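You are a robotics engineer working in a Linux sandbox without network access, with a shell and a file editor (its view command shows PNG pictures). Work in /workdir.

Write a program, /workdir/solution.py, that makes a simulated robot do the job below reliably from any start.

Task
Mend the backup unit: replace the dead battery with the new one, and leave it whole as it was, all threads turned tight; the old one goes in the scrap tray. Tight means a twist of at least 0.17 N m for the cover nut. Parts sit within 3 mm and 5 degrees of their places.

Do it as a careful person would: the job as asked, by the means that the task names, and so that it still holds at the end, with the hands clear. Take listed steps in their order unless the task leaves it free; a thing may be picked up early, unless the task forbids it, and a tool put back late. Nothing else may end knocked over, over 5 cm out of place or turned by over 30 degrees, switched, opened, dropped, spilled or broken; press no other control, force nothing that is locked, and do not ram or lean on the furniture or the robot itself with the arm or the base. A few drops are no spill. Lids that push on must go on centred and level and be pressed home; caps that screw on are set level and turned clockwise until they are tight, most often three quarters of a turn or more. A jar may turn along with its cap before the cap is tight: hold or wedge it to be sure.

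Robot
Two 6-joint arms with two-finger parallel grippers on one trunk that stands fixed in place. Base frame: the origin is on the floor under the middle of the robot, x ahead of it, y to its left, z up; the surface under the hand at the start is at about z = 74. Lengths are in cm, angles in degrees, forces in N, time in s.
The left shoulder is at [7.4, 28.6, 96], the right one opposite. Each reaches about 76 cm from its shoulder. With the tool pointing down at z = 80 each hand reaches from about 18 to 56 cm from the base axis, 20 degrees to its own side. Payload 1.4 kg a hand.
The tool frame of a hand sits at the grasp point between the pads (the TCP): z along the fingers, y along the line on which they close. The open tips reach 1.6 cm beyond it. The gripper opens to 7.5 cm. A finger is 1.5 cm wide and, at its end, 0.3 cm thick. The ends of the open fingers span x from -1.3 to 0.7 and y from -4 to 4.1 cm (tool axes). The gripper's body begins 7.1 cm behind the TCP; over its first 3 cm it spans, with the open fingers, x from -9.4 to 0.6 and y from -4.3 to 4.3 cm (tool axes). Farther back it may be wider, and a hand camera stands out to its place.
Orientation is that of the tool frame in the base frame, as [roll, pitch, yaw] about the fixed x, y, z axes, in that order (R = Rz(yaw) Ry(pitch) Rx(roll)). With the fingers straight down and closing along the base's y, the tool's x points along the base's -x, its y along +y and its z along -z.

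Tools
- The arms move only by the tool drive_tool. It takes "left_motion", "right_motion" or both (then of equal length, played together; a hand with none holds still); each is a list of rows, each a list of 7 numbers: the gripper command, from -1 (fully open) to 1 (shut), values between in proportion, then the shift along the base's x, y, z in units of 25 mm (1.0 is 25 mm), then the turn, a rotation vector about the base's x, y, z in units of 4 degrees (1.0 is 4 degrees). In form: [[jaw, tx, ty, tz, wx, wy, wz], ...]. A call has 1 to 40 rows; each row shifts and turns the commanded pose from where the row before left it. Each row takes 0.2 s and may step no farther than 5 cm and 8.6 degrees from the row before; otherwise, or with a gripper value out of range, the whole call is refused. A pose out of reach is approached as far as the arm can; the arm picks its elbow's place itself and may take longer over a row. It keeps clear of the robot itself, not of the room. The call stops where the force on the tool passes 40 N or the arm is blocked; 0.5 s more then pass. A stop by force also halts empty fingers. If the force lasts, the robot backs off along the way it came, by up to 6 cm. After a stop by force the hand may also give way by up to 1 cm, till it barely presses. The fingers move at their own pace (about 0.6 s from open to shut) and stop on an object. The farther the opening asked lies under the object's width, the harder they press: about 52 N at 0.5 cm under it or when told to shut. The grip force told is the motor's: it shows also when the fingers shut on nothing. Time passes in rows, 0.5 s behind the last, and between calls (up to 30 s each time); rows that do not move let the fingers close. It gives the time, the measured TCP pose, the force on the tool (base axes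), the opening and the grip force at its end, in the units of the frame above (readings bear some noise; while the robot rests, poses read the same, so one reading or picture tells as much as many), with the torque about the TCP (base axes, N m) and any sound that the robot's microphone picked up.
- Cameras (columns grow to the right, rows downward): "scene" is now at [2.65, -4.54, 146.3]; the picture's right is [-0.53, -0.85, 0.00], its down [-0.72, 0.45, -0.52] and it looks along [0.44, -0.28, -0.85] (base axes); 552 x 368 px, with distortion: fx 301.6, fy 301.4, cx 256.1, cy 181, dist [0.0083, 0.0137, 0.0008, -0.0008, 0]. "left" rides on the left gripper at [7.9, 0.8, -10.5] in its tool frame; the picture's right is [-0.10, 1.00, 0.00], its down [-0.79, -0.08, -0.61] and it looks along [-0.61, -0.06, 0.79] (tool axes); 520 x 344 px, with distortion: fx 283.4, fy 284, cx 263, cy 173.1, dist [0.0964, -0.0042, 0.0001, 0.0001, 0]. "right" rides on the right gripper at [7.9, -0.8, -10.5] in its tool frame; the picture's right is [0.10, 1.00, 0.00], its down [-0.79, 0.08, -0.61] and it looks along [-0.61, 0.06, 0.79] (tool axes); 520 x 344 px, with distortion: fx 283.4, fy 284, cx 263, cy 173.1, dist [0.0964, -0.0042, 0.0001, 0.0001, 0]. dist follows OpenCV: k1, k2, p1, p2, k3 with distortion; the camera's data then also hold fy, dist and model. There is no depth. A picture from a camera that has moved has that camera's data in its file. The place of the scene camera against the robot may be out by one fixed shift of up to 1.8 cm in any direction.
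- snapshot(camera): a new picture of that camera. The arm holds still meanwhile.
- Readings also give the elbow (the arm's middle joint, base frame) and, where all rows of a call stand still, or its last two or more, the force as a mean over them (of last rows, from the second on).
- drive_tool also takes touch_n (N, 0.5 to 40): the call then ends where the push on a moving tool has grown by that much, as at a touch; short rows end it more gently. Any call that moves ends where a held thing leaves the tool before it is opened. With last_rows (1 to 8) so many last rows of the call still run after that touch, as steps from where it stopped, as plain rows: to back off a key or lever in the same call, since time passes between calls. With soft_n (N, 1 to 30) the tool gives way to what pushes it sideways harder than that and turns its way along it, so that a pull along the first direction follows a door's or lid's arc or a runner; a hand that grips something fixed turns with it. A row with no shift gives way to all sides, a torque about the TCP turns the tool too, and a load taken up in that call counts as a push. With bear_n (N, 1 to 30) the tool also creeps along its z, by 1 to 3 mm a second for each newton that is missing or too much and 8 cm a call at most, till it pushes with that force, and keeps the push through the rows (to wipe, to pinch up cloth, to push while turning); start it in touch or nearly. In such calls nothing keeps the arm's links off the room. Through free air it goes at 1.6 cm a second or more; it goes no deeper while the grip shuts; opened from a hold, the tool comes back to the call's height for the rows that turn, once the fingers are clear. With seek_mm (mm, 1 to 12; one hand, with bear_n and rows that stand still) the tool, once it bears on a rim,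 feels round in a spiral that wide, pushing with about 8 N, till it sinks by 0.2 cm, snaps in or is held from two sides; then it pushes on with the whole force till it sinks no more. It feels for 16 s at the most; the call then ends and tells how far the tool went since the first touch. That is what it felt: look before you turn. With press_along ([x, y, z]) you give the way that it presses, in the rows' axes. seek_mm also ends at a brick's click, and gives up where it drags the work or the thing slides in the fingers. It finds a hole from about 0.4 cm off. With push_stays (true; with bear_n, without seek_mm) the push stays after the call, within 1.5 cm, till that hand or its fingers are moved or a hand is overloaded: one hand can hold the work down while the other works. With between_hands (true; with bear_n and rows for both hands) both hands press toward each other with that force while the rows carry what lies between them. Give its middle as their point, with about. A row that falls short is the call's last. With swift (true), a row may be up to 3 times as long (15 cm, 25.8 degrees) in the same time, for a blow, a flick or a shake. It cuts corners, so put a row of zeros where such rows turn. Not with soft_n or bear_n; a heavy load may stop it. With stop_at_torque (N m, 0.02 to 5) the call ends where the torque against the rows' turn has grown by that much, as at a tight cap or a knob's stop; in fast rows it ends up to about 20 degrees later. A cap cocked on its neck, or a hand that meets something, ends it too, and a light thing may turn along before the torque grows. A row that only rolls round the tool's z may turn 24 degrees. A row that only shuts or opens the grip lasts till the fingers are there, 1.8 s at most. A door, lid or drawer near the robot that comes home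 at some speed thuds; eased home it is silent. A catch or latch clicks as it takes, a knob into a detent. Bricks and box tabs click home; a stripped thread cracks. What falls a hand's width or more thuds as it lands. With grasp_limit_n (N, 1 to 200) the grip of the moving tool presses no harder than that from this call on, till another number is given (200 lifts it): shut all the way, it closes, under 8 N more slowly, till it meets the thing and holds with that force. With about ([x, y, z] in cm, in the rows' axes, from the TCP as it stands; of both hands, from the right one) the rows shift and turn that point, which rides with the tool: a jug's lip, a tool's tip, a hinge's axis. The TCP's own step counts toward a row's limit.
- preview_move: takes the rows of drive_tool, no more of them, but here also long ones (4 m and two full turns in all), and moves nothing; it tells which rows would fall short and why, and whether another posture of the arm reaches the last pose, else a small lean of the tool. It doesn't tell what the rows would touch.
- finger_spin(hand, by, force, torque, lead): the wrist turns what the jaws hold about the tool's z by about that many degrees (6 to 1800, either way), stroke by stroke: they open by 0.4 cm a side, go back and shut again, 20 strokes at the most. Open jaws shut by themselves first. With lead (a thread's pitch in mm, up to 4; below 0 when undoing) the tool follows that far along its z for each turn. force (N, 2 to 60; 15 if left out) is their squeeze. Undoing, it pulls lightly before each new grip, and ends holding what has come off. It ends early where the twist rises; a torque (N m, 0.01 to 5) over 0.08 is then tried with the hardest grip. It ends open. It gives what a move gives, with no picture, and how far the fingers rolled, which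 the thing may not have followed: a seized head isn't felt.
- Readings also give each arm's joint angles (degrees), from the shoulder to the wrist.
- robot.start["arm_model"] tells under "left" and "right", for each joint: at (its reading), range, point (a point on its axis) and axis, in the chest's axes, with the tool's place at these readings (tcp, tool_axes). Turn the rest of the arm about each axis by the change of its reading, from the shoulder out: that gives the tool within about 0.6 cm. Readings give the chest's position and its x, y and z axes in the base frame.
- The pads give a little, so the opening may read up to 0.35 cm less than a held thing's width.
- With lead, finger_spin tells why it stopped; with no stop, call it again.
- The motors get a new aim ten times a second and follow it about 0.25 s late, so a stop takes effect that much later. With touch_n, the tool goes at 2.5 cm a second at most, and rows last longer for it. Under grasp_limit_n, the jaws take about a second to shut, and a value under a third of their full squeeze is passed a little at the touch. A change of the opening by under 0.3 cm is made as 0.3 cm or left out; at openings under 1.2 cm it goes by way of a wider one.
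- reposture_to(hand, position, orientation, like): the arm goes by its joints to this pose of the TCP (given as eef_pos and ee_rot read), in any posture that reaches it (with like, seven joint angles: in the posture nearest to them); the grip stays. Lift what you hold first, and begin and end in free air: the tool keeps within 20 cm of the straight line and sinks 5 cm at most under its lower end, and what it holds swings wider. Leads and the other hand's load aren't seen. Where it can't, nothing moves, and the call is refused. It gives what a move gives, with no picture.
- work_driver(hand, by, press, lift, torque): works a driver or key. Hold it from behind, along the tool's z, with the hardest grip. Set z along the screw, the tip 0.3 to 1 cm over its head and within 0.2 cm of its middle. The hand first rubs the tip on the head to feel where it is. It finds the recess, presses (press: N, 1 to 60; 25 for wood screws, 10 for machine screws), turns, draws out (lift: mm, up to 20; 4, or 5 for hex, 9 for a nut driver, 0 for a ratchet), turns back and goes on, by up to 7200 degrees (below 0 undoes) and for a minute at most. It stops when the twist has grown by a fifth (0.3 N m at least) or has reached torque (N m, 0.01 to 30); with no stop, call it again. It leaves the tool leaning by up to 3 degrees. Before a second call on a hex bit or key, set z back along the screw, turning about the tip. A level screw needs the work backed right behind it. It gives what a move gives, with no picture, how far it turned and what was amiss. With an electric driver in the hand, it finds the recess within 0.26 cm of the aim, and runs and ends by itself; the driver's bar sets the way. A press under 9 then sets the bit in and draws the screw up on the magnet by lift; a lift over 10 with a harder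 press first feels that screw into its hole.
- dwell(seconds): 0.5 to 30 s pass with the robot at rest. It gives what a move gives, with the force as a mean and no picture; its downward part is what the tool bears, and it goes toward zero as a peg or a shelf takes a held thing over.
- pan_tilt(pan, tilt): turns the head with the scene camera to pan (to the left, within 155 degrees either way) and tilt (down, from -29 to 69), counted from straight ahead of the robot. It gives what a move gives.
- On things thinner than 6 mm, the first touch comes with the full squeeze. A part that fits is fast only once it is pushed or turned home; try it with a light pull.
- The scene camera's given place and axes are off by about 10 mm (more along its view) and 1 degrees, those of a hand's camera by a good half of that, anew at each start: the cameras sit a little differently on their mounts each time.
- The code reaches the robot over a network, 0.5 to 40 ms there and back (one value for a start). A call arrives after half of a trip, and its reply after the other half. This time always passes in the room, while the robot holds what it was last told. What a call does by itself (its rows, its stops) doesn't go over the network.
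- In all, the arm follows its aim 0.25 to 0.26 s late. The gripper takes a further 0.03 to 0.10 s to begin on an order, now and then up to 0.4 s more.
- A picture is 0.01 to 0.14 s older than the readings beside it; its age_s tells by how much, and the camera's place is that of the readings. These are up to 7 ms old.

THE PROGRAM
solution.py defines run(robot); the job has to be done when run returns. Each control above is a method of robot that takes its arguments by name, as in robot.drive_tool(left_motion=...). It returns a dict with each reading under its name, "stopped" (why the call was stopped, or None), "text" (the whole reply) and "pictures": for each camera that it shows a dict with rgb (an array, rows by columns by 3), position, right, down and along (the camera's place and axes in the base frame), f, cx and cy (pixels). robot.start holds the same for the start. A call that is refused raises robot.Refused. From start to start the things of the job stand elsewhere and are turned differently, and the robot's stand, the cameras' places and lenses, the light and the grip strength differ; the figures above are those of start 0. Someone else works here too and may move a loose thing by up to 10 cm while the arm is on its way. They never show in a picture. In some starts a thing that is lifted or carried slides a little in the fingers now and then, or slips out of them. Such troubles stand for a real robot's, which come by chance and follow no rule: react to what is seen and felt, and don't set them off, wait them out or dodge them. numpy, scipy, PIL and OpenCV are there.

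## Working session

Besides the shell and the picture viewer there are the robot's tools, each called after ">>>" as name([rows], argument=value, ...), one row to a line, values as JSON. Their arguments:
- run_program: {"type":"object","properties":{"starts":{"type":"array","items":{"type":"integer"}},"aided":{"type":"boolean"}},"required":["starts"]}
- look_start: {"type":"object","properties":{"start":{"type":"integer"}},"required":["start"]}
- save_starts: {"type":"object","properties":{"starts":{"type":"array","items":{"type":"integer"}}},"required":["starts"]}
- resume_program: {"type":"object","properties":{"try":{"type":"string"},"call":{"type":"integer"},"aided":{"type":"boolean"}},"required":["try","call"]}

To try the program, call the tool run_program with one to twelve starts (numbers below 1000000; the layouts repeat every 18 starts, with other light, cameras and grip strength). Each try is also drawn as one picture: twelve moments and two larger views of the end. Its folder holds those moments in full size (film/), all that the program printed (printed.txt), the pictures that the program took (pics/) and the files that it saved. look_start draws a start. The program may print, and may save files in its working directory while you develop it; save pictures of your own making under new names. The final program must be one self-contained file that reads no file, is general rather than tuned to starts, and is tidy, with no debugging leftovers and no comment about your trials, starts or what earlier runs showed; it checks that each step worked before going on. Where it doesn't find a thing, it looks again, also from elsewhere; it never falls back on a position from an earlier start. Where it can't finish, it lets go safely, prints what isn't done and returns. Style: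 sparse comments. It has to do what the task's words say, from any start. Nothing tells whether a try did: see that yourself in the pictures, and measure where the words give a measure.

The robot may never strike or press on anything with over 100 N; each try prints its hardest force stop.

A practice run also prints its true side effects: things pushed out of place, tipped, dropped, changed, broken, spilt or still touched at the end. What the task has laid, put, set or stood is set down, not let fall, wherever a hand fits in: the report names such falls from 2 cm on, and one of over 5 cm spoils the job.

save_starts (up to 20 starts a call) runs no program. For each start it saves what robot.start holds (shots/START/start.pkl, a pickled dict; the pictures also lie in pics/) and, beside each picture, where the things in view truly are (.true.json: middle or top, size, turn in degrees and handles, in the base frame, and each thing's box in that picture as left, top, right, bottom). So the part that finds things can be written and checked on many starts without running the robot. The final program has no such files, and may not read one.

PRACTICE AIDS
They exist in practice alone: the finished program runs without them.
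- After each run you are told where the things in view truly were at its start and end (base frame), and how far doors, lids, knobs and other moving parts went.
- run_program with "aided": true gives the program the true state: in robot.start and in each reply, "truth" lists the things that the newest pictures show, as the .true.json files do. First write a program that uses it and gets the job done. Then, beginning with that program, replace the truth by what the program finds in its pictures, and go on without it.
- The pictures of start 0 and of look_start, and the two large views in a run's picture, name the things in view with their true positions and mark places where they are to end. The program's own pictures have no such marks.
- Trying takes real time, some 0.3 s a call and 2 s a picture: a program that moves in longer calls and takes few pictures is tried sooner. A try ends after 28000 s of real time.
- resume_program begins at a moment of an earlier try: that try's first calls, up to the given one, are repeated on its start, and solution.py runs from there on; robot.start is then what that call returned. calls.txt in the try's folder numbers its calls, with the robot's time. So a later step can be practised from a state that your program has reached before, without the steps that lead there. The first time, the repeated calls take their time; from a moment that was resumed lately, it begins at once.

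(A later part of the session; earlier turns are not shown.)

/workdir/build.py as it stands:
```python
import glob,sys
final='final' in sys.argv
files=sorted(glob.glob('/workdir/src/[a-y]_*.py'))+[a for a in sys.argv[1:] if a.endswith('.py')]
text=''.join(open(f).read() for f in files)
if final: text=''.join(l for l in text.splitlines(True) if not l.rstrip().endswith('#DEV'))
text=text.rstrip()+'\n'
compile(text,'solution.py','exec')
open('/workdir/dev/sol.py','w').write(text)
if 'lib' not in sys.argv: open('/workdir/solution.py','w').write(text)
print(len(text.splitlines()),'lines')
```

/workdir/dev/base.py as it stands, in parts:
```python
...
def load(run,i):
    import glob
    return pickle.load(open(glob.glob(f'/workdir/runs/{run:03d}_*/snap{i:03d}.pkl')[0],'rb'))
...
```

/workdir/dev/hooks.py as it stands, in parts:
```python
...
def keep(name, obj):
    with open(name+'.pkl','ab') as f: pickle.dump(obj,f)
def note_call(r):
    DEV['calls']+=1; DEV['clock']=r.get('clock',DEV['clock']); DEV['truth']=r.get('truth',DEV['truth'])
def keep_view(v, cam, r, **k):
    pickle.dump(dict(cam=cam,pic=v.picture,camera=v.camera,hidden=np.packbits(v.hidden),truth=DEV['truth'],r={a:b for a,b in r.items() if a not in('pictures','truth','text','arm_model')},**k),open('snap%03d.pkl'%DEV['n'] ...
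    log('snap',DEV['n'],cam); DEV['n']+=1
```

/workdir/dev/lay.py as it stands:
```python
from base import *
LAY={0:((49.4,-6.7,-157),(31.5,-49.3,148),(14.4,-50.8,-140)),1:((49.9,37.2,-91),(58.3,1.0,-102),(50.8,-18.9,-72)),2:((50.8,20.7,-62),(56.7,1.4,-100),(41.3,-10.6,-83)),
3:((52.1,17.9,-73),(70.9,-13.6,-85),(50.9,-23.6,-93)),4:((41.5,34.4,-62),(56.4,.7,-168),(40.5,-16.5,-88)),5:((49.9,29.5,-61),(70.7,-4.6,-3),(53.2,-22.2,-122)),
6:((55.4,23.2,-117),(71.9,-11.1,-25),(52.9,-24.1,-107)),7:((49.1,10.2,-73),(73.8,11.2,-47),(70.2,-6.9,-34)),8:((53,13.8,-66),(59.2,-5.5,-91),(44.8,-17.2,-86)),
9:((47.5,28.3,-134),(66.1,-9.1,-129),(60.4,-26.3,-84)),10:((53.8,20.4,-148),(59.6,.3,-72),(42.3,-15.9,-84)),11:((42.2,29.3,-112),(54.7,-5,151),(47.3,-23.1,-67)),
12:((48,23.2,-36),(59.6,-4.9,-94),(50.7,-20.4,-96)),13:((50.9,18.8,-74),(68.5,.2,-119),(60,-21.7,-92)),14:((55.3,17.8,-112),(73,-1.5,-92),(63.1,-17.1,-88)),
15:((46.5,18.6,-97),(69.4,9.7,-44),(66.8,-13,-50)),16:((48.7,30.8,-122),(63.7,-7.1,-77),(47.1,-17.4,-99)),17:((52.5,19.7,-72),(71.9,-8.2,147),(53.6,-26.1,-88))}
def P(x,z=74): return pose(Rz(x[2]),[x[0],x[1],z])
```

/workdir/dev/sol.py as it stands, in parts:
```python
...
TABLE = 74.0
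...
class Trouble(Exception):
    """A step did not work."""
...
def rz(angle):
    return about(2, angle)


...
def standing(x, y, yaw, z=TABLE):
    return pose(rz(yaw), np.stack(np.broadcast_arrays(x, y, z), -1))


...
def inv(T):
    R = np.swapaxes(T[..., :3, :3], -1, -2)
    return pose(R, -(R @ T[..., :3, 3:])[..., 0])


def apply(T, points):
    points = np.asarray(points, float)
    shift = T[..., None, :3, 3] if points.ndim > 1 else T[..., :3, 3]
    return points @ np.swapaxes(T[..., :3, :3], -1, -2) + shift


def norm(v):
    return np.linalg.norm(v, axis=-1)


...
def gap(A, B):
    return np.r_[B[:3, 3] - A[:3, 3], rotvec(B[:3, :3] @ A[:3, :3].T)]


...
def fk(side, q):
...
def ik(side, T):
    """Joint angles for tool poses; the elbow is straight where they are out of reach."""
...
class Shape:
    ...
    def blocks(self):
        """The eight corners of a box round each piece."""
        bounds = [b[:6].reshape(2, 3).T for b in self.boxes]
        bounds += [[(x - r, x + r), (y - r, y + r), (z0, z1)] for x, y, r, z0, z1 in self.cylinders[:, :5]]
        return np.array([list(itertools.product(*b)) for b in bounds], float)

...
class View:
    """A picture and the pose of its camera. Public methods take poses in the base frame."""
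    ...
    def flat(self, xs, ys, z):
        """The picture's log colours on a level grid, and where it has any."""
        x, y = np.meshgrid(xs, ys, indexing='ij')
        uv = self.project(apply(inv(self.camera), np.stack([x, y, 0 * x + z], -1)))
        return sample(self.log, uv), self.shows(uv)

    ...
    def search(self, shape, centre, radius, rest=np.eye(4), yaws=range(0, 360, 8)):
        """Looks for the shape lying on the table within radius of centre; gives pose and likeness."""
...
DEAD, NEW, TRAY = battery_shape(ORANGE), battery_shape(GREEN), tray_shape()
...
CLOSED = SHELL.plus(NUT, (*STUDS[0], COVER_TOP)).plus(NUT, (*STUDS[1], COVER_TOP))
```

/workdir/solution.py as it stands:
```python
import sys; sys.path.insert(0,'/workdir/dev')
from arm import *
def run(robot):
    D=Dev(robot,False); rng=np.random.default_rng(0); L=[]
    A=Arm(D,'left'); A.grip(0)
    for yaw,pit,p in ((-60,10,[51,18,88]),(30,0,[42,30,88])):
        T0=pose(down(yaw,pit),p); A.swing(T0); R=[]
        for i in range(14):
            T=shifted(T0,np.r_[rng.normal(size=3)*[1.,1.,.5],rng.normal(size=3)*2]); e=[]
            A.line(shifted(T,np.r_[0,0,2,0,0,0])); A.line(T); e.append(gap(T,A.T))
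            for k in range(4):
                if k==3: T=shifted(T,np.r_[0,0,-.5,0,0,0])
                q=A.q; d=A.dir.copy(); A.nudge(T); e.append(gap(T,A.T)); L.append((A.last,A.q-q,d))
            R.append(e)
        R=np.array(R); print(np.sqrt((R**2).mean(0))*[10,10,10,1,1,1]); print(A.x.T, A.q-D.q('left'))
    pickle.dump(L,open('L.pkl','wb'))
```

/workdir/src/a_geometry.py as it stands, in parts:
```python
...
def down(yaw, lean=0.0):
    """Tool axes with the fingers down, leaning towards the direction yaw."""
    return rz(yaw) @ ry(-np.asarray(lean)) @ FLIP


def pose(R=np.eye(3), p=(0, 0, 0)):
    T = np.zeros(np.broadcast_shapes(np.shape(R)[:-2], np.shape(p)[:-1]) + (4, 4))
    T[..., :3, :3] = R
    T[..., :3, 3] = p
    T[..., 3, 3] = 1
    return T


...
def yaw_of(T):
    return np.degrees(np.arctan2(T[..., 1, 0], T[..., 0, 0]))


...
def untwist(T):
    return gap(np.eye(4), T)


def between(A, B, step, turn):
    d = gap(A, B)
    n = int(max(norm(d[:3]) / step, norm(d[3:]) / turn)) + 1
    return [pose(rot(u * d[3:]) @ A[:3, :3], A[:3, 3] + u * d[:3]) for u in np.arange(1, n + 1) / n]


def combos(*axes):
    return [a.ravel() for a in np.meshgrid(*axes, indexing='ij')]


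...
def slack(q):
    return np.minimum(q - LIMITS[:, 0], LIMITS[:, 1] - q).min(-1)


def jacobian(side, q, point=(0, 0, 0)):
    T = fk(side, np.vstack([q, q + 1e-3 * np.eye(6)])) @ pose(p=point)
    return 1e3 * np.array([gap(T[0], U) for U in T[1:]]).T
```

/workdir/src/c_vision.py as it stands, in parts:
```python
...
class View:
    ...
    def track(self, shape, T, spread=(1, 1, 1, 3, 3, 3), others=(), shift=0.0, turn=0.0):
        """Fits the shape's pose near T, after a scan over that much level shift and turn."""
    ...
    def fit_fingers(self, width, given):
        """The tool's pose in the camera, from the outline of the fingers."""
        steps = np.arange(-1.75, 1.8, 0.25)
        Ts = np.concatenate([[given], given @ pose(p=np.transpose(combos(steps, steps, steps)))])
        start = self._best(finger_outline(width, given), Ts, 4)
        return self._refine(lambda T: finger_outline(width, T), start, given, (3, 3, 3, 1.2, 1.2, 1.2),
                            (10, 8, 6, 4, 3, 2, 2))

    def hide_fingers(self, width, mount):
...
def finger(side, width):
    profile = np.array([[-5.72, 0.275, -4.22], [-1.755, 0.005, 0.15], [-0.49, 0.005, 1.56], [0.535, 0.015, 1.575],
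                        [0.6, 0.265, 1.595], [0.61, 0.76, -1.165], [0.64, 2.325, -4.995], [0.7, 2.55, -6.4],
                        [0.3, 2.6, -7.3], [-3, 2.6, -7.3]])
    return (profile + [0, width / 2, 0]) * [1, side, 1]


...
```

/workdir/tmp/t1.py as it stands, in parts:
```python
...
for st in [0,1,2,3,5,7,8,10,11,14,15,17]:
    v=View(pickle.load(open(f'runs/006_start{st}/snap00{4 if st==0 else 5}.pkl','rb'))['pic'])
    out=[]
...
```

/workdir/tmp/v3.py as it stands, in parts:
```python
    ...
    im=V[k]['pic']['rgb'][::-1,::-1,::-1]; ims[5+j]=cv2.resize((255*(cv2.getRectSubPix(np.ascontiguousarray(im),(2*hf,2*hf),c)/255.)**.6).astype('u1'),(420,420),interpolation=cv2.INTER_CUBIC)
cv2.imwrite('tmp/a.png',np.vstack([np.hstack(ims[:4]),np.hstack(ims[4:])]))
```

```bash
cd /workdir && cat > src/e_ground.py <<'E'
# ---------------------------------------------------------------- the ground and what stands on it

CELL = 0.5
XS, YS = np.arange(0, 115, CELL), np.arange(-85, 85, CELL)


def cells(P):
    return (np.round((P[..., 0] - XS[0]) / CELL).astype(int).clip(0, len(XS) - 1),
            np.round((P[..., 1] - YS[0]) / CELL).astype(int).clip(0, len(YS) - 1))


def paint(layer, points, value):
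    cv2.fillConvexPoly(layer, cv2.convexHull(np.transpose(cells(points)[::-1]).astype('i4')), float(value))


def grown(layer, radius):
    size = 2 * round(radius / CELL) + 1
    return cv2.dilate(layer, cv2.getStructuringElement(cv2.MORPH_ELLIPSE, (size, size)))


def depth_in(mask):
    return cv2.distanceTransform(mask.astype('u1'), cv2.DIST_L2, 5) * CELL


def heights(placed):
    layer = np.zeros((len(XS), len(YS)), 'f4')
    for corners in sorted((b for shape, T in placed for b in apply(T, shape.blocks())), key=lambda b: b[:, 2].max()):
        paint(layer, corners, corners[:, 2].max() - TABLE)
    return layer


def bare_ground(view, placed):
    """Where the picture shows bare table top, and the likely height of the unknown things on it."""
    colour, shown = view.flat(XS, YS, TABLE)
    colour = cv2.GaussianBlur(colour, (0, 0), 0.8)
    slope = norm(np.dstack(np.gradient(colour, axis=(0, 1))))
    eye, known = view.camera[:3, 3], np.zeros(shown.shape, 'u1')
    for shape, T in placed:
        P = apply(T, shape.blocks().reshape(-1, 3))
        paint(known, np.vstack([P, eye + (P - eye) * (eye[2] - TABLE) / (eye[2] - P[:, 2:])]), 1)
    known = grown(known, 1.5) > 0
    plain = (grown((slope > 0.085).astype('u1'), 0.5) == 0) & shown & ~known
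    count, labels = cv2.connectedComponents(plain.astype('u1'), connectivity=4)
    patches = [labels == i for i in np.flatnonzero(np.bincount(labels.ravel()) * CELL ** 2 > 25) if i]
    bench, others, beside = np.zeros(shown.shape, bool), [], grown(known.astype('u1'), 2.5) > 0
    for patch in patches:
        r, g, b = np.median(colour[patch], 0)
        mat, grey = g - r > 0.2 and g > b, abs(r - b) < 0.17 and abs(g - r) < 0.12 and g > 4.6
        if mat or (grey and (patch & beside).any() and patch.sum() * CELL ** 2 > 120):
            bench |= patch
        elif 0.3 < r - b < 0.85 and 0.05 < r - g < 0.35 and patch.sum() * CELL ** 2 > 250:
            others.append(patch)
    if bench.sum() * CELL ** 2 < 400:
        raise Trouble('the bench is not seen')
    grid = np.stack(np.meshgrid(XS, YS, indexing='ij'), -1)
    sides = rz(np.arange(0, 360, 0.5))[:, :2, 0]
    along = grid[bench | known] @ sides.T
    low, high = np.percentile(along, [0.2, 99.8], axis=0)
    square = np.argmin(((high - low) * np.roll(high - low, 180))[:180]) + 180 * np.arange(4)
    front = square[low[square].argmax()]
    behind = grid @ sides[front] > low[front] - 1.5
    for patch in others:
        if behind[patch].mean() > 0.98 and (patch & (grown(bench.astype('u1'), 12) > 0)).any():
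            bench |= patch
    closed = cv2.morphologyEx((bench | known).astype('u1'), cv2.MORPH_CLOSE, np.ones((9, 9), 'u1')) > 0
    clutter = np.minimum(1.4 * depth_in(behind & ~closed), 27)
    return closed & behind, clutter * (shown & (grid @ sides[front] > low[front] + 4))


E
python build.py lib && cat > tmp/t2.py <<'E'
import sys,glob; sys.path.insert(0,'/workdir/dev')
from sol import *
from lay import LAY
ims=[]
for st in [0,1,2,3,5,7,8,10,11,14,15,17]:
    v=View(pickle.load(open(f'runs/006_start{st}/snap00{4 if st==0 else 5}.pkl','rb'))['pic'])
    T,s=v.search(CLOSED,np.array(LAY[st][0][:2]),5)
    v.camera[:3,3]-=T[:3,3]-[*LAY[st][0][:2],74]
    placed=[(sh,standing(*p)) for sh,p in zip((CLOSED,NEW,TRAY),LAY[st])]
    free,cl=bare_ground(v,placed); H=heights(placed)
    im=(np.exp(v.flat(XS,YS,TABLE)[0])-15).clip(0,255)[:,:,::-1].astype('u1').copy()
    im[free&(H==0)]=im[free&(H==0)]*.6+[100,0,0]; im[(cl>0)&(cl.astype(int)%8<2)]=(0,255,255)
    im=np.ascontiguousarray(cv2.resize(im[::-1,::-1],None,fx=1.4,fy=1.4)); cv2.putText(im,str(st),(5,20),0,.7,(0,0,255),2); ims.append(im)
cv2.imwrite('tmp/a.png',np.vstack([np.hstack(ims[i:i+3]) for i in range(0,len(ims),3)]))
E
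python tmp/t2.py
```

```text
646 lines
```

View /workdir/tmp/a.png

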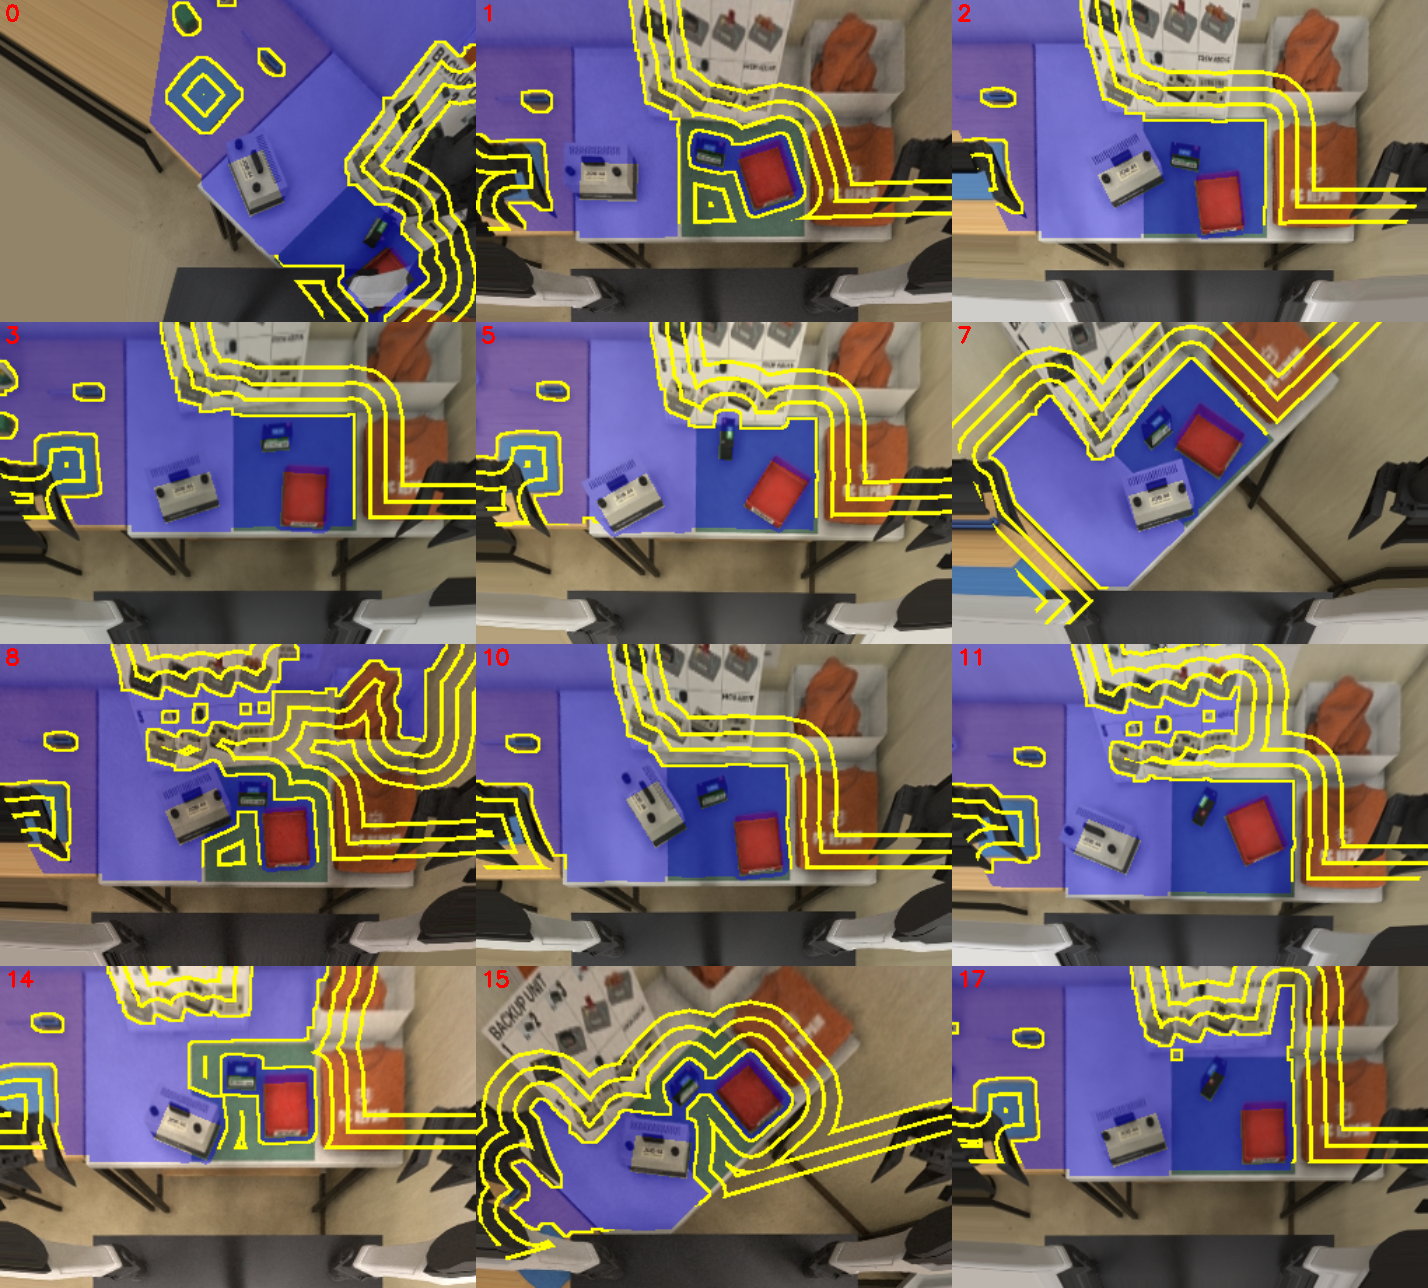

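```bash
cd /workdir && cat > tmp/t3.py <<'E'
import sys,glob; sys.path.insert(0,'/workdir/dev')
from sol import *
for st in [0,1,2,3,5,7,8,10,11,14,15,17]:
    v=View(pickle.load(open(f'runs/006_start{st}/snap00{4 if st==0 else 5}.pkl','rb'))['pic'])
    colour, shown = v.flat(XS, YS, TABLE)
    colour = cv2.GaussianBlur(colour, (0, 0), 0.8)
    slope = norm(np.dstack(np.gradient(colour, axis=(0, 1))))
    plain = (grown((slope > 0.085).astype('u1'), 0.5) == 0) & shown
    count, labels = cv2.connectedComponents(plain.astype('u1'), connectivity=4)
    o=[]
    for i in np.flatnonzero(np.bincount(labels.ravel()) * CELL ** 2 > 250)[1:]:
        m=labels==i; r,g,b=np.median(colour[m],0); c=np.argwhere(m).mean(0)*.5+[0,-85]
        if g>4.2: o.append('(%.0f,%.0f) %d g%.1f rg%.2f bg%.2f s%.3f'%(*c,m.sum()/4,g,r-g,b-g,np.percentile(slope[m],90)))
    print(st,' | '.join(o))
E
python tmp/t3.py
```

```text
0 (32,-34) 491 g4.5 rg-0.24 bg-0.10 s0.048 | (37,21) 901 g4.8 rg0.09 bg-0.20 s0.031 | (61,-24) 1629 g5.1 rg0.02 bg-0.03 s0.036 | (96,-21) 2957 g5.0 rg0.12 bg-0.32 s0.038 | (81,13) 305 g4.7 rg-0.35 bg0.34 s0.019
1 (23,53) 329 g4.8 rg0.11 bg-0.24 s0.045 | (25,-63) 408 g4.8 rg0.07 bg-0.20 s0.038 | (26,-4) 322 g4.5 rg0.13 bg-0.26 s0.044 | (64,29) 1532 g5.1 rg0.05 bg-0.07 s0.032 | (50,-9) 931 g4.7 rg-0.20 bg-0.14 s0.046 | (89,62) 2096 g5.0 rg0.21 bg-0.39 s0.049 | (55,-50) 510 g4.3 rg0.58 bg-0.46 s0.053 | (95,-68) 1206 g4.8 rg0.11 bg-0.19 s0.048 | (94,-0) 341 g5.2 rg0.06 bg-0.07 s0.043
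2 (14,-19) 338 g4.4 rg0.01 bg0.00 s0.032 | (14,22) 318 g4.3 rg0.01 bg0.01 s0.037 | (24,-60) 537 g5.0 rg0.07 bg-0.19 s0.033 | (25,-1) 360 g4.7 rg0.12 bg-0.25 s0.040 | (63,40) 1869 g5.3 rg0.03 bg-0.06 s0.027 | (55,-6) 1002 g4.8 rg-0.23 bg-0.13 s0.043 | (88,68) 1535 g5.1 rg0.19 bg-0.37 s0.051 | (55,-45) 622 g4.5 rg0.56 bg-0.45 s0.047 | (90,-75) 977 g5.0 rg0.08 bg-0.19 s0.034 | (101,-58) 260 g5.0 rg0.05 bg-0.12 s0.056 | (98,10) 417 g5.4 rg0.03 bg-0.06 s0.049
3 (13,2) 813 g4.2 rg-0.01 bg-0.00 s0.040 | (29,18) 1484 g4.6 rg0.09 bg-0.25 s0.048 | (25,-61) 579 g4.8 rg0.04 bg-0.22 s0.027 | (72,23) 1472 g5.1 rg0.01 bg-0.07 s0.042 | (64,-20) 1006 g4.7 rg-0.25 bg-0.14 s0.037 | (89,60) 1931 g4.9 rg0.20 bg-0.39 s0.053 | (68,-58) 466 g4.4 rg0.50 bg-0.38 s0.048 | (66,60) 252 g4.7 rg-0.35 bg0.29 s0.016 | (87,-82) 283 g4.8 rg0.07 bg-0.22 s0.056 | (94,-37) 719 g5.0 rg0.02 bg-0.08 s0.061 | (108,2) 405 g5.2 rg0.02 bg-0.07 s0.050
5 (12,3) 900 g4.4 rg0.02 bg-0.03 s0.045 | (24,-59) 645 g5.0 rg0.07 bg-0.24 s0.027 | (28,22) 1469 g4.9 rg0.13 bg-0.28 s0.044 | (83,45) 3428 g5.2 rg0.15 bg-0.29 s0.044 | (63,-11) 853 g4.9 rg-0.23 bg-0.17 s0.047 | (65,-53) 526 g4.6 rg0.55 bg-0.45 s0.043 | (89,-79) 608 g5.0 rg0.10 bg-0.24 s0.043 | (102,-4) 398 g5.4 rg0.04 bg-0.09 s0.039
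7 (15,1) 736 g4.3 rg0.00 bg0.00 s0.042 | (34,-18) 1183 g4.8 rg0.09 bg-0.24 s0.031 | (55,39) 1946 g5.2 rg0.02 bg-0.07 s0.031 | (75,-60) 2851 g4.9 rg0.08 bg-0.23 s0.026 | (81,-2) 714 g4.8 rg-0.24 bg-0.13 s0.051 | (94,72) 1058 g5.2 rg0.05 bg-0.19 s0.044 | (102,31) 286 g5.3 rg0.03 bg-0.06 s0.052 | (104,-31) 500 g4.5 rg0.52 bg-0.38 s0.040
8 (23,54) 295 g4.8 rg0.16 bg-0.26 s0.045 | (24,-59) 371 g4.8 rg0.11 bg-0.23 s0.037 | (25,-2) 330 g4.4 rg0.16 bg-0.28 s0.047 | (65,32) 1862 g5.1 rg0.08 bg-0.09 s0.039 | (51,-10) 783 g4.6 rg-0.17 bg-0.15 s0.053 | (85,66) 1823 g4.9 rg0.26 bg-0.41 s0.050 | (54,-46) 472 g4.2 rg0.60 bg-0.48 s0.057 | (90,-76) 830 g4.8 rg0.14 bg-0.21 s0.038 | (86,-21) 393 g4.9 rg0.09 bg-0.11 s0.055 | (105,-44) 675 g4.8 rg0.12 bg-0.19 s0.058 | (112,18) 275 g5.2 rg0.09 bg-0.09 s0.038
10 (10,-17) 615 g4.3 rg0.01 bg-0.01 s0.032 | (10,22) 558 g4.3 rg0.01 bg-0.00 s0.038 | (23,57) 327 g4.9 rg0.10 bg-0.20 s0.039 | (27,-59) 458 g4.9 rg0.09 bg-0.19 s0.039 | (26,-0) 320 g4.6 rg0.11 bg-0.25 s0.036 | (63,37) 1863 g5.2 rg0.02 bg-0.07 s0.035 | (55,-2) 890 g4.7 rg-0.22 bg-0.14 s0.043 | (55,-43) 545 g4.4 rg0.55 bg-0.47 s0.048 | (92,66) 1643 g5.0 rg0.19 bg-0.37 s0.046 | (90,-73) 1104 g4.9 rg0.08 bg-0.18 s0.032 | (99,-36) 774 g4.9 rg0.06 bg-0.17 s0.057 | (99,10) 369 g5.2 rg0.03 bg-0.07 s0.046
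11 (11,3) 829 g4.3 rg0.00 bg0.03 s0.046 | (17,-63) 364 g5.0 rg0.03 bg-0.18 s0.034 | (61,22) 1696 g5.3 rg0.02 bg-0.04 s0.045 | (43,-13) 1018 g4.8 rg-0.24 bg-0.10 s0.044 | (82,62) 2349 g5.1 rg0.18 bg-0.35 s0.049 | (47,-55) 518 g4.5 rg0.55 bg-0.41 s0.044 | (82,-80) 387 g5.0 rg0.08 bg-0.19 s0.047 | (93,-44) 1668 g5.1 rg0.05 bg-0.13 s0.052 | (109,11) 428 g5.4 rg0.02 bg-0.03 s0.037
14 (9,-19) 634 g4.5 rg0.05 bg-0.03 s0.039 | (8,22) 551 g4.5 rg0.05 bg-0.02 s0.040 | (26,-59) 943 g5.1 rg0.10 bg-0.19 s0.031 | (29,24) 1943 g5.0 rg0.15 bg-0.28 s0.041 | (82,23) 2387 g5.4 rg0.07 bg-0.09 s0.041 | (67,-4) 791 g4.9 rg-0.19 bg-0.17 s0.048 | (91,68) 1124 g5.2 rg0.25 bg-0.41 s0.035 | (69,-45) 605 g4.7 rg0.57 bg-0.45 s0.048 | (90,-74) 1062 g5.1 rg0.13 bg-0.21 s0.033 | (93,-42) 269 g5.3 rg0.08 bg-0.11 s0.068
15 (30,57) 259 g4.9 rg0.26 bg-0.41 s0.037 | (31,-20) 844 g4.7 rg0.14 bg-0.28 s0.038 | (39,32) 1224 g5.1 rg0.06 bg-0.09 s0.046 | (77,-55) 3795 g4.8 rg0.15 bg-0.27 s0.043 | (64,1) 806 g4.6 rg-0.19 bg-0.16 s0.050 | (83,38) 318 g5.2 rg0.07 bg-0.09 s0.048 | (89,76) 666 g5.0 rg0.09 bg-0.19 s0.036 | (99,53) 415 g5.2 rg0.07 bg-0.09 s0.039 | (102,6) 573 g4.9 rg0.08 bg-0.12 s0.064
17 (24,-60) 711 g4.8 rg0.08 bg-0.22 s0.030 | (27,20) 1475 g4.7 rg0.13 bg-0.25 s0.041 | (74,29) 1710 g5.1 rg0.04 bg-0.07 s0.036 | (62,-10) 1005 g4.7 rg-0.23 bg-0.13 s0.040 | (89,62) 1947 g5.0 rg0.21 bg-0.38 s0.048 | (65,-53) 550 g4.4 rg0.55 bg-0.42 s0.042 | (88,-79) 616 g4.8 rg0.11 bg-0.21 s0.046 | (90,-22) 276 g5.0 rg0.03 bg-0.07 s0.063 | (107,-4) 433 g5.2 rg0.04 bg-0.06 s0.042
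```

```bash
cd /workdir && python - <<'E'
s=open('src/e_ground.py').read()
i=s.index('def bare_ground')
s=s[:i]+'''def closed(mask, radius):
    return depth_in(depth_in(~mask) <= radius) > radius


def bare_ground(view, placed, own):
    """Where the picture shows bare table top, and how high the unknown things behind it may be."""
    def covered(points):
        eye, layer = view.camera[:3, 3], np.zeros(shown.shape, 'u1')
        for P in points:
            paint(layer, np.vstack([P[P[:, 2] < TABLE + 12], eye + (P - eye) * (eye[2] - TABLE) / (eye[2] - P[:, 2:])]), 1)
        return grown(layer, 1.5) > 0

    colour, shown = view.flat(XS, YS, TABLE)
    colour = cv2.GaussianBlur(colour, (0, 0), 0.8)
    shown &= ~covered(own)
    known = covered([apply(T, shape.blocks().reshape(-1, 3)) for shape, T in placed])
    plain = (norm(np.dstack(np.gradient(colour, axis=(0, 1)))) < 0.08) & shown & ~known
    tint = cv2.GaussianBlur(colour[..., ::2] - colour[..., 1:2], (0, 0), 1.5)

    def surfaces(cast):
        mat, bench, wood = (plain & (norm(tint - cast - t) < spread) for t, spread in SURFACE_TINTS)
        return mat, bench & (colour[..., 1] > np.percentile(colour[shown, 1], 95) - 0.5), wood

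    steps = np.arange(-0.1, 0.11, 0.025)
    mat, bench, wood = max(map(surfaces, np.transpose(combos(steps, steps))),
                           key=lambda s: 2 * s[0].sum() + s[1].sum() + s[2].sum())
    # Paper looks like the bench: keep only wide stretches, and keep off the rim of what lies behind them.
    bench = depth_in(depth_in(closed(bench, 0.6) | known) < 3.5) < 3.5
    bare = closed(mat | bench | wood | known, 1.6)
    labels = cv2.connectedComponents(bare.astype('u1'))[1]
    bare &= np.isin(labels, labels[known])
    if (bare & ~known).sum() * CELL ** 2 < 500:
        raise Trouble('the bench is not seen')
    grid = np.stack(np.meshgrid(XS, YS, indexing='ij'), -1)
    behind = np.any([bare[cells(grid * k)] for k in np.arange(0.3, 0.95, 0.02)], 0)
    clutter = behind & shown & ~bare
    clutter |= bench & ~known & (depth_in(depth_in(clutter) < 3) < 6.5)
    return bare & ~clutter, np.minimum(1.4 * depth_in(clutter), 27)


'''
s=s.replace("np.arange(-85, 85, CELL)\n","np.arange(-85, 85, CELL)\nSURFACE_TINTS = [((-0.21, -0.14), 0.08), ((0.04, -0.07), 0.06), ((0.21, -0.39), 0.085)]  # log red, blue over green\n")
open('src/e_ground.py','w').write(s)
E
sed -i 's/bare_ground(v,placed)/bare_ground(v,placed,[np.array([[x,s*y,z] for x in (14,34) for y in (34,47) for z in (101,125)],float) for s in (1,-1)])/' tmp/t2.py; python build.py lib; time python tmp/t2.py
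```

```text
649 lines
real	0m25.014s
user	0m21.900s
sys	0m0.908s
```

View /workdir/tmp/a.png

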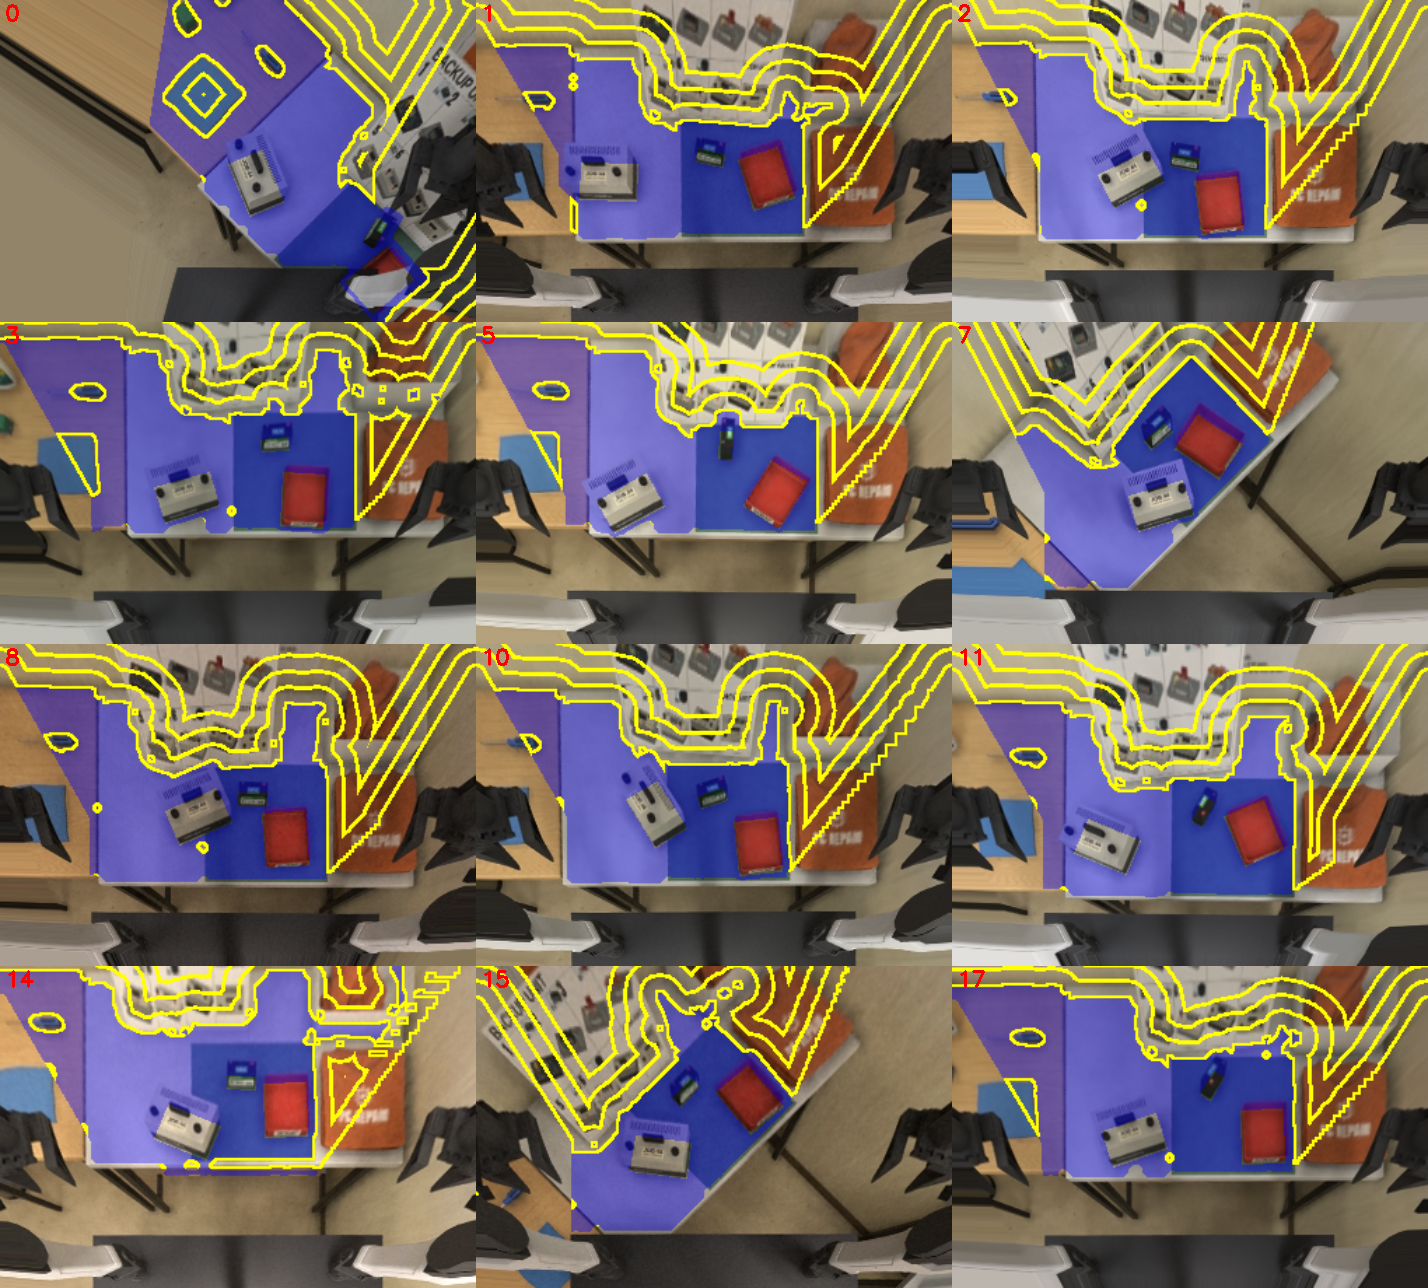

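```bash
cd /workdir && python - <<'E'
s=open('src/e_ground.py').read()
s=s.replace("""    bench = depth_in(depth_in(closed(bench, 0.6) | known) < 3.5) < 3.5
    bare = closed(mat | bench | wood | known, 1.6)""","""    bench, wood = (~closed(~(closed(m, 1.1) | known), 3.4) for m in (bench, wood))
    bare = closed(mat | bench | wood | known, 2.1)""")
s+='''def hand_points():
    """Points on the outside of the gripper's body, the camera and the wrist, in tool axes."""
    body = np.transpose(combos(np.linspace(-9.4, 0.6, 6), np.linspace(-4.3, 4.3, 5), (-7.1, -10)))
    camera = np.transpose(combos((6.3, 7.9, 9.5), (-2.2, 0, 2.2), (-10, -13)))
    bracket = np.transpose(combos((2, 4), (-1.5, 1.5), (-12,)))
    angle, z = combos(np.radians(range(0, 360, 45)), (-14, -18, -22, -26))
    return np.vstack([body, camera, bracket, np.c_[4.5 * np.cos(angle) - 4.4, 4.5 * np.sin(angle), z]])


def finger_points(width):
    return np.array([a + u * (b - a) for side in (-1, 1) for v in [finger(side, width)]
                     for a, b in zip(v[:6], v[1:7]) for u in (0, 0.35, 0.7)])


def clearance(layer, T, points):
    """Least height of the points, carried by each pose T, over the layer."""
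    P = apply(T.astype('f4'), points)
    return (P[..., 2] - TABLE - layer[cells(P)]).min(-1)


HAND = hand_points()


'''
open('src/e_ground.py','w').write(s)
E
cat > src/f_arm.py <<'E'
# ---------------------------------------------------------------- the arms

FRICTION = np.array([0.27, 0.85, 0.6, 0.6, 0.58, 0.45])  # how far a joint trails its command
STIFFNESS = np.array([140, 140, 140, 17, 17, 17.0])  # N cm per degree


class Link:
    """The robot and its latest readings."""

    def __init__(self, robot):
        self.robot, self.readings = robot, dict(robot.start)
        note_call(robot.start); DEV['calls'] = 0  #DEV

    def call(self, name, **arguments):
        reply = getattr(self.robot, name)(**arguments)
        self.readings.update(reply)
        note_call(reply)  #DEV
        return reply


class Arm:
    """A soft arm. Joint angles and poses are calibrated ones; commands allow for friction and load."""

    def __init__(self, link, name):
        self.link, self.name, self.side = link, name, 1 if name == 'left' else -1
        self.offset, self.mount, self.weight, self.jaw = np.zeros(6), None, 0.0, -1.0
        self.lag = np.c_[np.zeros(6), FRICTION]  # per joint: steady error, friction
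        self.doubt = np.tile(np.diag([0.3, 0.15]) ** 2, (6, 1, 1))
        self.heading = np.zeros(6)
        self._read()
        self.aim, self.aim_q = fk(self.side, self.raw), self.raw

    def reading(self, key):
        return np.array(self.link.readings[f'{self.name}_{key}'])

    def _read(self):
        q, scale = np.delete(self.reading('joint angles'), 2), np.repeat([200, 33], 3)
        T = pose(Rotation.from_euler('xyz', self.reading('ee_rot'), degrees=True).as_matrix(), self.reading('eef_pos'))
        J = scale[:, None] * jacobian(self.side, q)
        self.raw = q + np.linalg.solve(J.T @ J + 1100 * np.eye(6), J.T @ (scale * gap(fk(self.side, q), T)))

    @property
    def q(self):
        return self.raw + self.offset

    @property
    def T(self):
        return fk(self.side, self.q)

    @property
    def width(self):
        return float(self.reading('width'))

    def _send(self, aims, **options):
        rows = []
        for T in aims:
            for U in between(self.aim, T, *((14, 25.5) if options.get('swift') else (4.9, 8.5))):
                rows.append([self.jaw, *(gap(self.aim, U) / np.repeat([2.5, 4], 3)).tolist()])
                self.aim = U
        for i in range(0, len(rows), 40):
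            reply = self.link.call('drive_tool', **{self.name + '_motion': rows[i:i + 40]}, **options)
            self._read()
            keep('moves', (DEV['calls'], self.name, self.raw, self.aim_q, self.reading('contact_force'), self.reading('torque'), self.width, self.weight, reply['stopped']))  #DEV
            if reply['stopped']:
                log('STOPPED', reply['stopped'])  #DEV
                self.aim, self.aim_q = fk(self.side, self.raw), self.raw
                return False
        return True

    def follow(self, path, free=True, push=0.0, opening=None, **options):
        """Goes through joint angles, pushing down with that force if met. Free moves teach the lag."""
        start = at = self.q
        aims, moved = [], np.zeros(6, bool)
        if opening is not None:
            self.jaw, aims = float(np.clip(1 - opening / 3.75, -1, 1)), [self.aim]
        for q in path:
            go = np.abs(q - at) > 0.06
            self.heading, at, moved = np.where(go, np.sign(q - at), self.heading), np.where(go, q, at), moved | go
            self.aim_q = np.where(go, q - self.offset - self.lag[:, 0] + self.heading * self.lag[:, 1], self.aim_q)
            sag = (self.weight - push) * np.degrees(jacobian(self.side, q)[2]) / STIFFNESS
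            aims.append(fk(self.side, self.aim_q + sag))
        if not self._send(aims, **options):
            return False
        if free and not push:
            self._learn(self.q - start, at - start, moved)
        return True

    def _learn(self, gone, asked, moved):
        self.doubt += np.diag([0.3, 0.15]) ** 2 * min(np.abs(gone).max() / 25, 1)
        for j in np.flatnonzero(moved):
            H = np.array([1, -self.heading[j]])
            miss = self.raw[j] - self.aim_q[j] - H @ self.lag[j]
            stuck = gone[j] * self.heading[j] < 0.04 and abs(asked[j]) < 0.5
            if not (stuck and miss * self.heading[j] > 0):
                K = self.doubt[j] @ H / (H @ self.doubt[j] @ H + 0.12 ** 2)
                self.lag[j] += K * miss
                self.doubt[j] -= np.outer(K, H @ self.doubt[j])
        self.lag[:, 1] = self.lag[:, 1].clip(0.4 * FRICTION, 2 * FRICTION)

    def line(self, T, step=2.5, **options):
        path = ik(self.side, np.array(between(self.T, T, step, 6)))
        if slack(path[-1]) < -4:
            raise Trouble(f'the {self.name} arm does not reach')
        return self.follow(path, **options)

    def nudge(self, T, point=(0, 0, 0), tolerance=(0.05, 0.05, 0.1, 0.6, 0.6, 0.4), **options):
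        """A fine step towards T with those joints that are worth unsticking."""
        J = jacobian(self.side, self.q, point) / np.array(tolerance)[:, None]
        miss = gap(self.T @ pose(p=point), T @ pose(p=point)) / tolerance

        def step(use):
            dq = np.linalg.lstsq(J * use, miss, rcond=None)[0]
            return dq * (np.abs(dq) > 0.07)

        def cost(dq):
            scatter = (dq != 0) * np.where(np.sign(dq) == self.heading, 0.05, 0.12) * (0.4 + FRICTION)
            return ((J @ dq - miss) ** 2).sum() + ((J * scatter) ** 2).sum()

        return self.follow([self.q + min(map(step, itertools.product((0, 1), repeat=6)), key=cost)], **options)

    def grip(self, opening, **options):
        self.follow([], free=False, opening=opening, **options)

    def look(self):
        view = View(self.link.call('snapshot', camera=self.name)['pictures'][self.name])
        if self.mount is None:
            match = view.fit_fingers(self.width, inv(view.camera) @ fk(self.side, self.raw))
            log('mount', match.fit, untwist(inv(inv(view.camera) @ fk(self.side, self.raw)) @ match.T))  #DEV
            self.mount = match.T
        view.camera = self.T @ inv(self.mount)
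        view.hide_fingers(self.width, self.mount)
        keep_view(view, self.name, self.link.readings, mount=self.mount, raw=self.raw, offset=self.offset, heading=self.heading)  #DEV
        return view


E
cat > tmp/x1.py <<'E'
def swing(arm, q):
    a = arm.q; n = int(np.abs(q - a).max() / 6) + 2
    arm.follow([a + (q - a) * u for u in np.arange(1, n + 1) / n])
def viewpoints(arm, target, distances, layer):
    yaw, lean, d = combos(np.arange(-180, 180, 15), (-10, 0, 10, 20, 30, 40, 50), distances)
    R = down(yaw, lean)
    T = pose(R, target - d[:, None] * (R @ [-0.25, 0, 0.97]))
    q = ik(arm.side, T)
    good = (slack(q) > 8) & (clearance(layer, T, np.vstack([HAND, finger_points(7.5)])) > 4)
    return q[good], d[good], lean[good]
def run(robot):
    link = Link(robot); L, R = Link, None
    L, R = Arm(link, 'left'), Arm(link, 'right')
    home = {a: ik(a.side, pose(down(55 * a.side), [19, 48 * a.side, 104])) for a in (L, R)}
    for a in (L, R):
        a.grip(5.5); a.look(); swing(a, home[a]); a.grip(7.5)
    def glance(pan, tilt):
        link.call('pan_tilt', pan=pan, tilt=tilt)
        v = View(link.call('snapshot', camera='scene')['pictures']['scene']); keep_view(v, 'scene', link.readings); return v
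    v = glance(float(link.readings['head pan, tilt'][0]), 55.)
    U, s = v.search(CLOSED, np.array([50., 15]), 30)
    v = glance(float(np.degrees(np.arctan2(U[1, 3], U[0, 3]))) - 10, 55.)
    from lay import LAY
    tr = {t['name']: t for t in robot.start['truth'] if 'centre' in t}
    lay = min(LAY.values(), key=lambda l: norm(np.array(l[0][:2]) - U[:2, 3]) + abs(l[0][2] - yaw_of(U)) / 3)
    placed = [(CLOSED, U), (NEW, standing(*lay[1])), (TRAY, standing(*lay[2]))]
    layer = grown(np.maximum(heights(placed), bare_ground(v, placed, [])[1]), 2)
    for a in (L, R):
        q, d, lean = viewpoints(a, apply(U, [0, 0, 8.8]), (7, 10, 14, 18, 24, 30, 36), layer)
        k = d <= d.min() + 8; q = q[k]; d = d[k]
        sel = [np.argmin(np.abs(q[:, 5]) + d)]
        for i in range(8 if a is L else 4): sel.append(np.min([norm((q - q[j]) * [1, 1, 1, 1, 1, .6]) for j in sel], 0).argmax())
        for i in sel:
            up = np.array([0, -8, 0, 0, 0, 0]); swing(a, a.q + up); swing(a, q[i] + up); swing(a, q[i]); v = a.look(); U2, s = v.search(CLOSED, U[:2, 3], 5, yaws=yaw_of(U) + np.array([-6, 0, 6]))
            m = v.track(CLOSED, U2, (2, 2, 2, 6, 6, 6)); m = v.track(CLOSED, m.T, (2, 2, 2, 6, 6, 6))
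            log('view', a.name, a.q.round(), d[i], s, m.fit, untwist(inv(standing(*lay[0])) @ m.T))
            keep('obs', (a.name, a.raw, inv(a.T) @ m.T, m.fit, a.heading, standing(*lay[0])))
        if a is R:
            for sh, P in placed[1:]:
                q, d, lean = viewpoints(a, apply(P, [0, 0, 4]), (7, 10, 14, 18, 24), layer)
                i = np.argmin(d + np.abs(q[:, 5]) / 20); swing(a, a.q + up); swing(a, q[i] + up); swing(a, q[i]); a.look()
        swing(a, a.q + up); swing(a, home[a])
E
python build.py tmp/x1.py; grep -n "head" runs/006_start3/printed.txt | head -2; python -c "
import pickle;print(pickle.load(open('shots/3/start.pkl','rb')).keys())"
```

```text
851 lines
dict_keys(['stopped', 'text', 'clock', 'left_eef_pos', 'left_ee_rot', 'left_contact_force', 'left_torque', 'left_width', 'left_grip_force', 'left_joint angles', 'left_elbow', 'right_eef_pos', 'right_ee_rot', 'right_contact_force', 'right_torque', 'right_width', 'right_grip_force', 'right_joint angles', 'right_elbow', 'chest position', 'chest axes', 'head pan, tilt', 'pictures', 'arm_model'])
```

```bash
cd /workdir && sed -i "s/    tr = {t\['name'\].*//" tmp/x1.py && python build.py tmp/x1.py
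```

```text
851 lines
```

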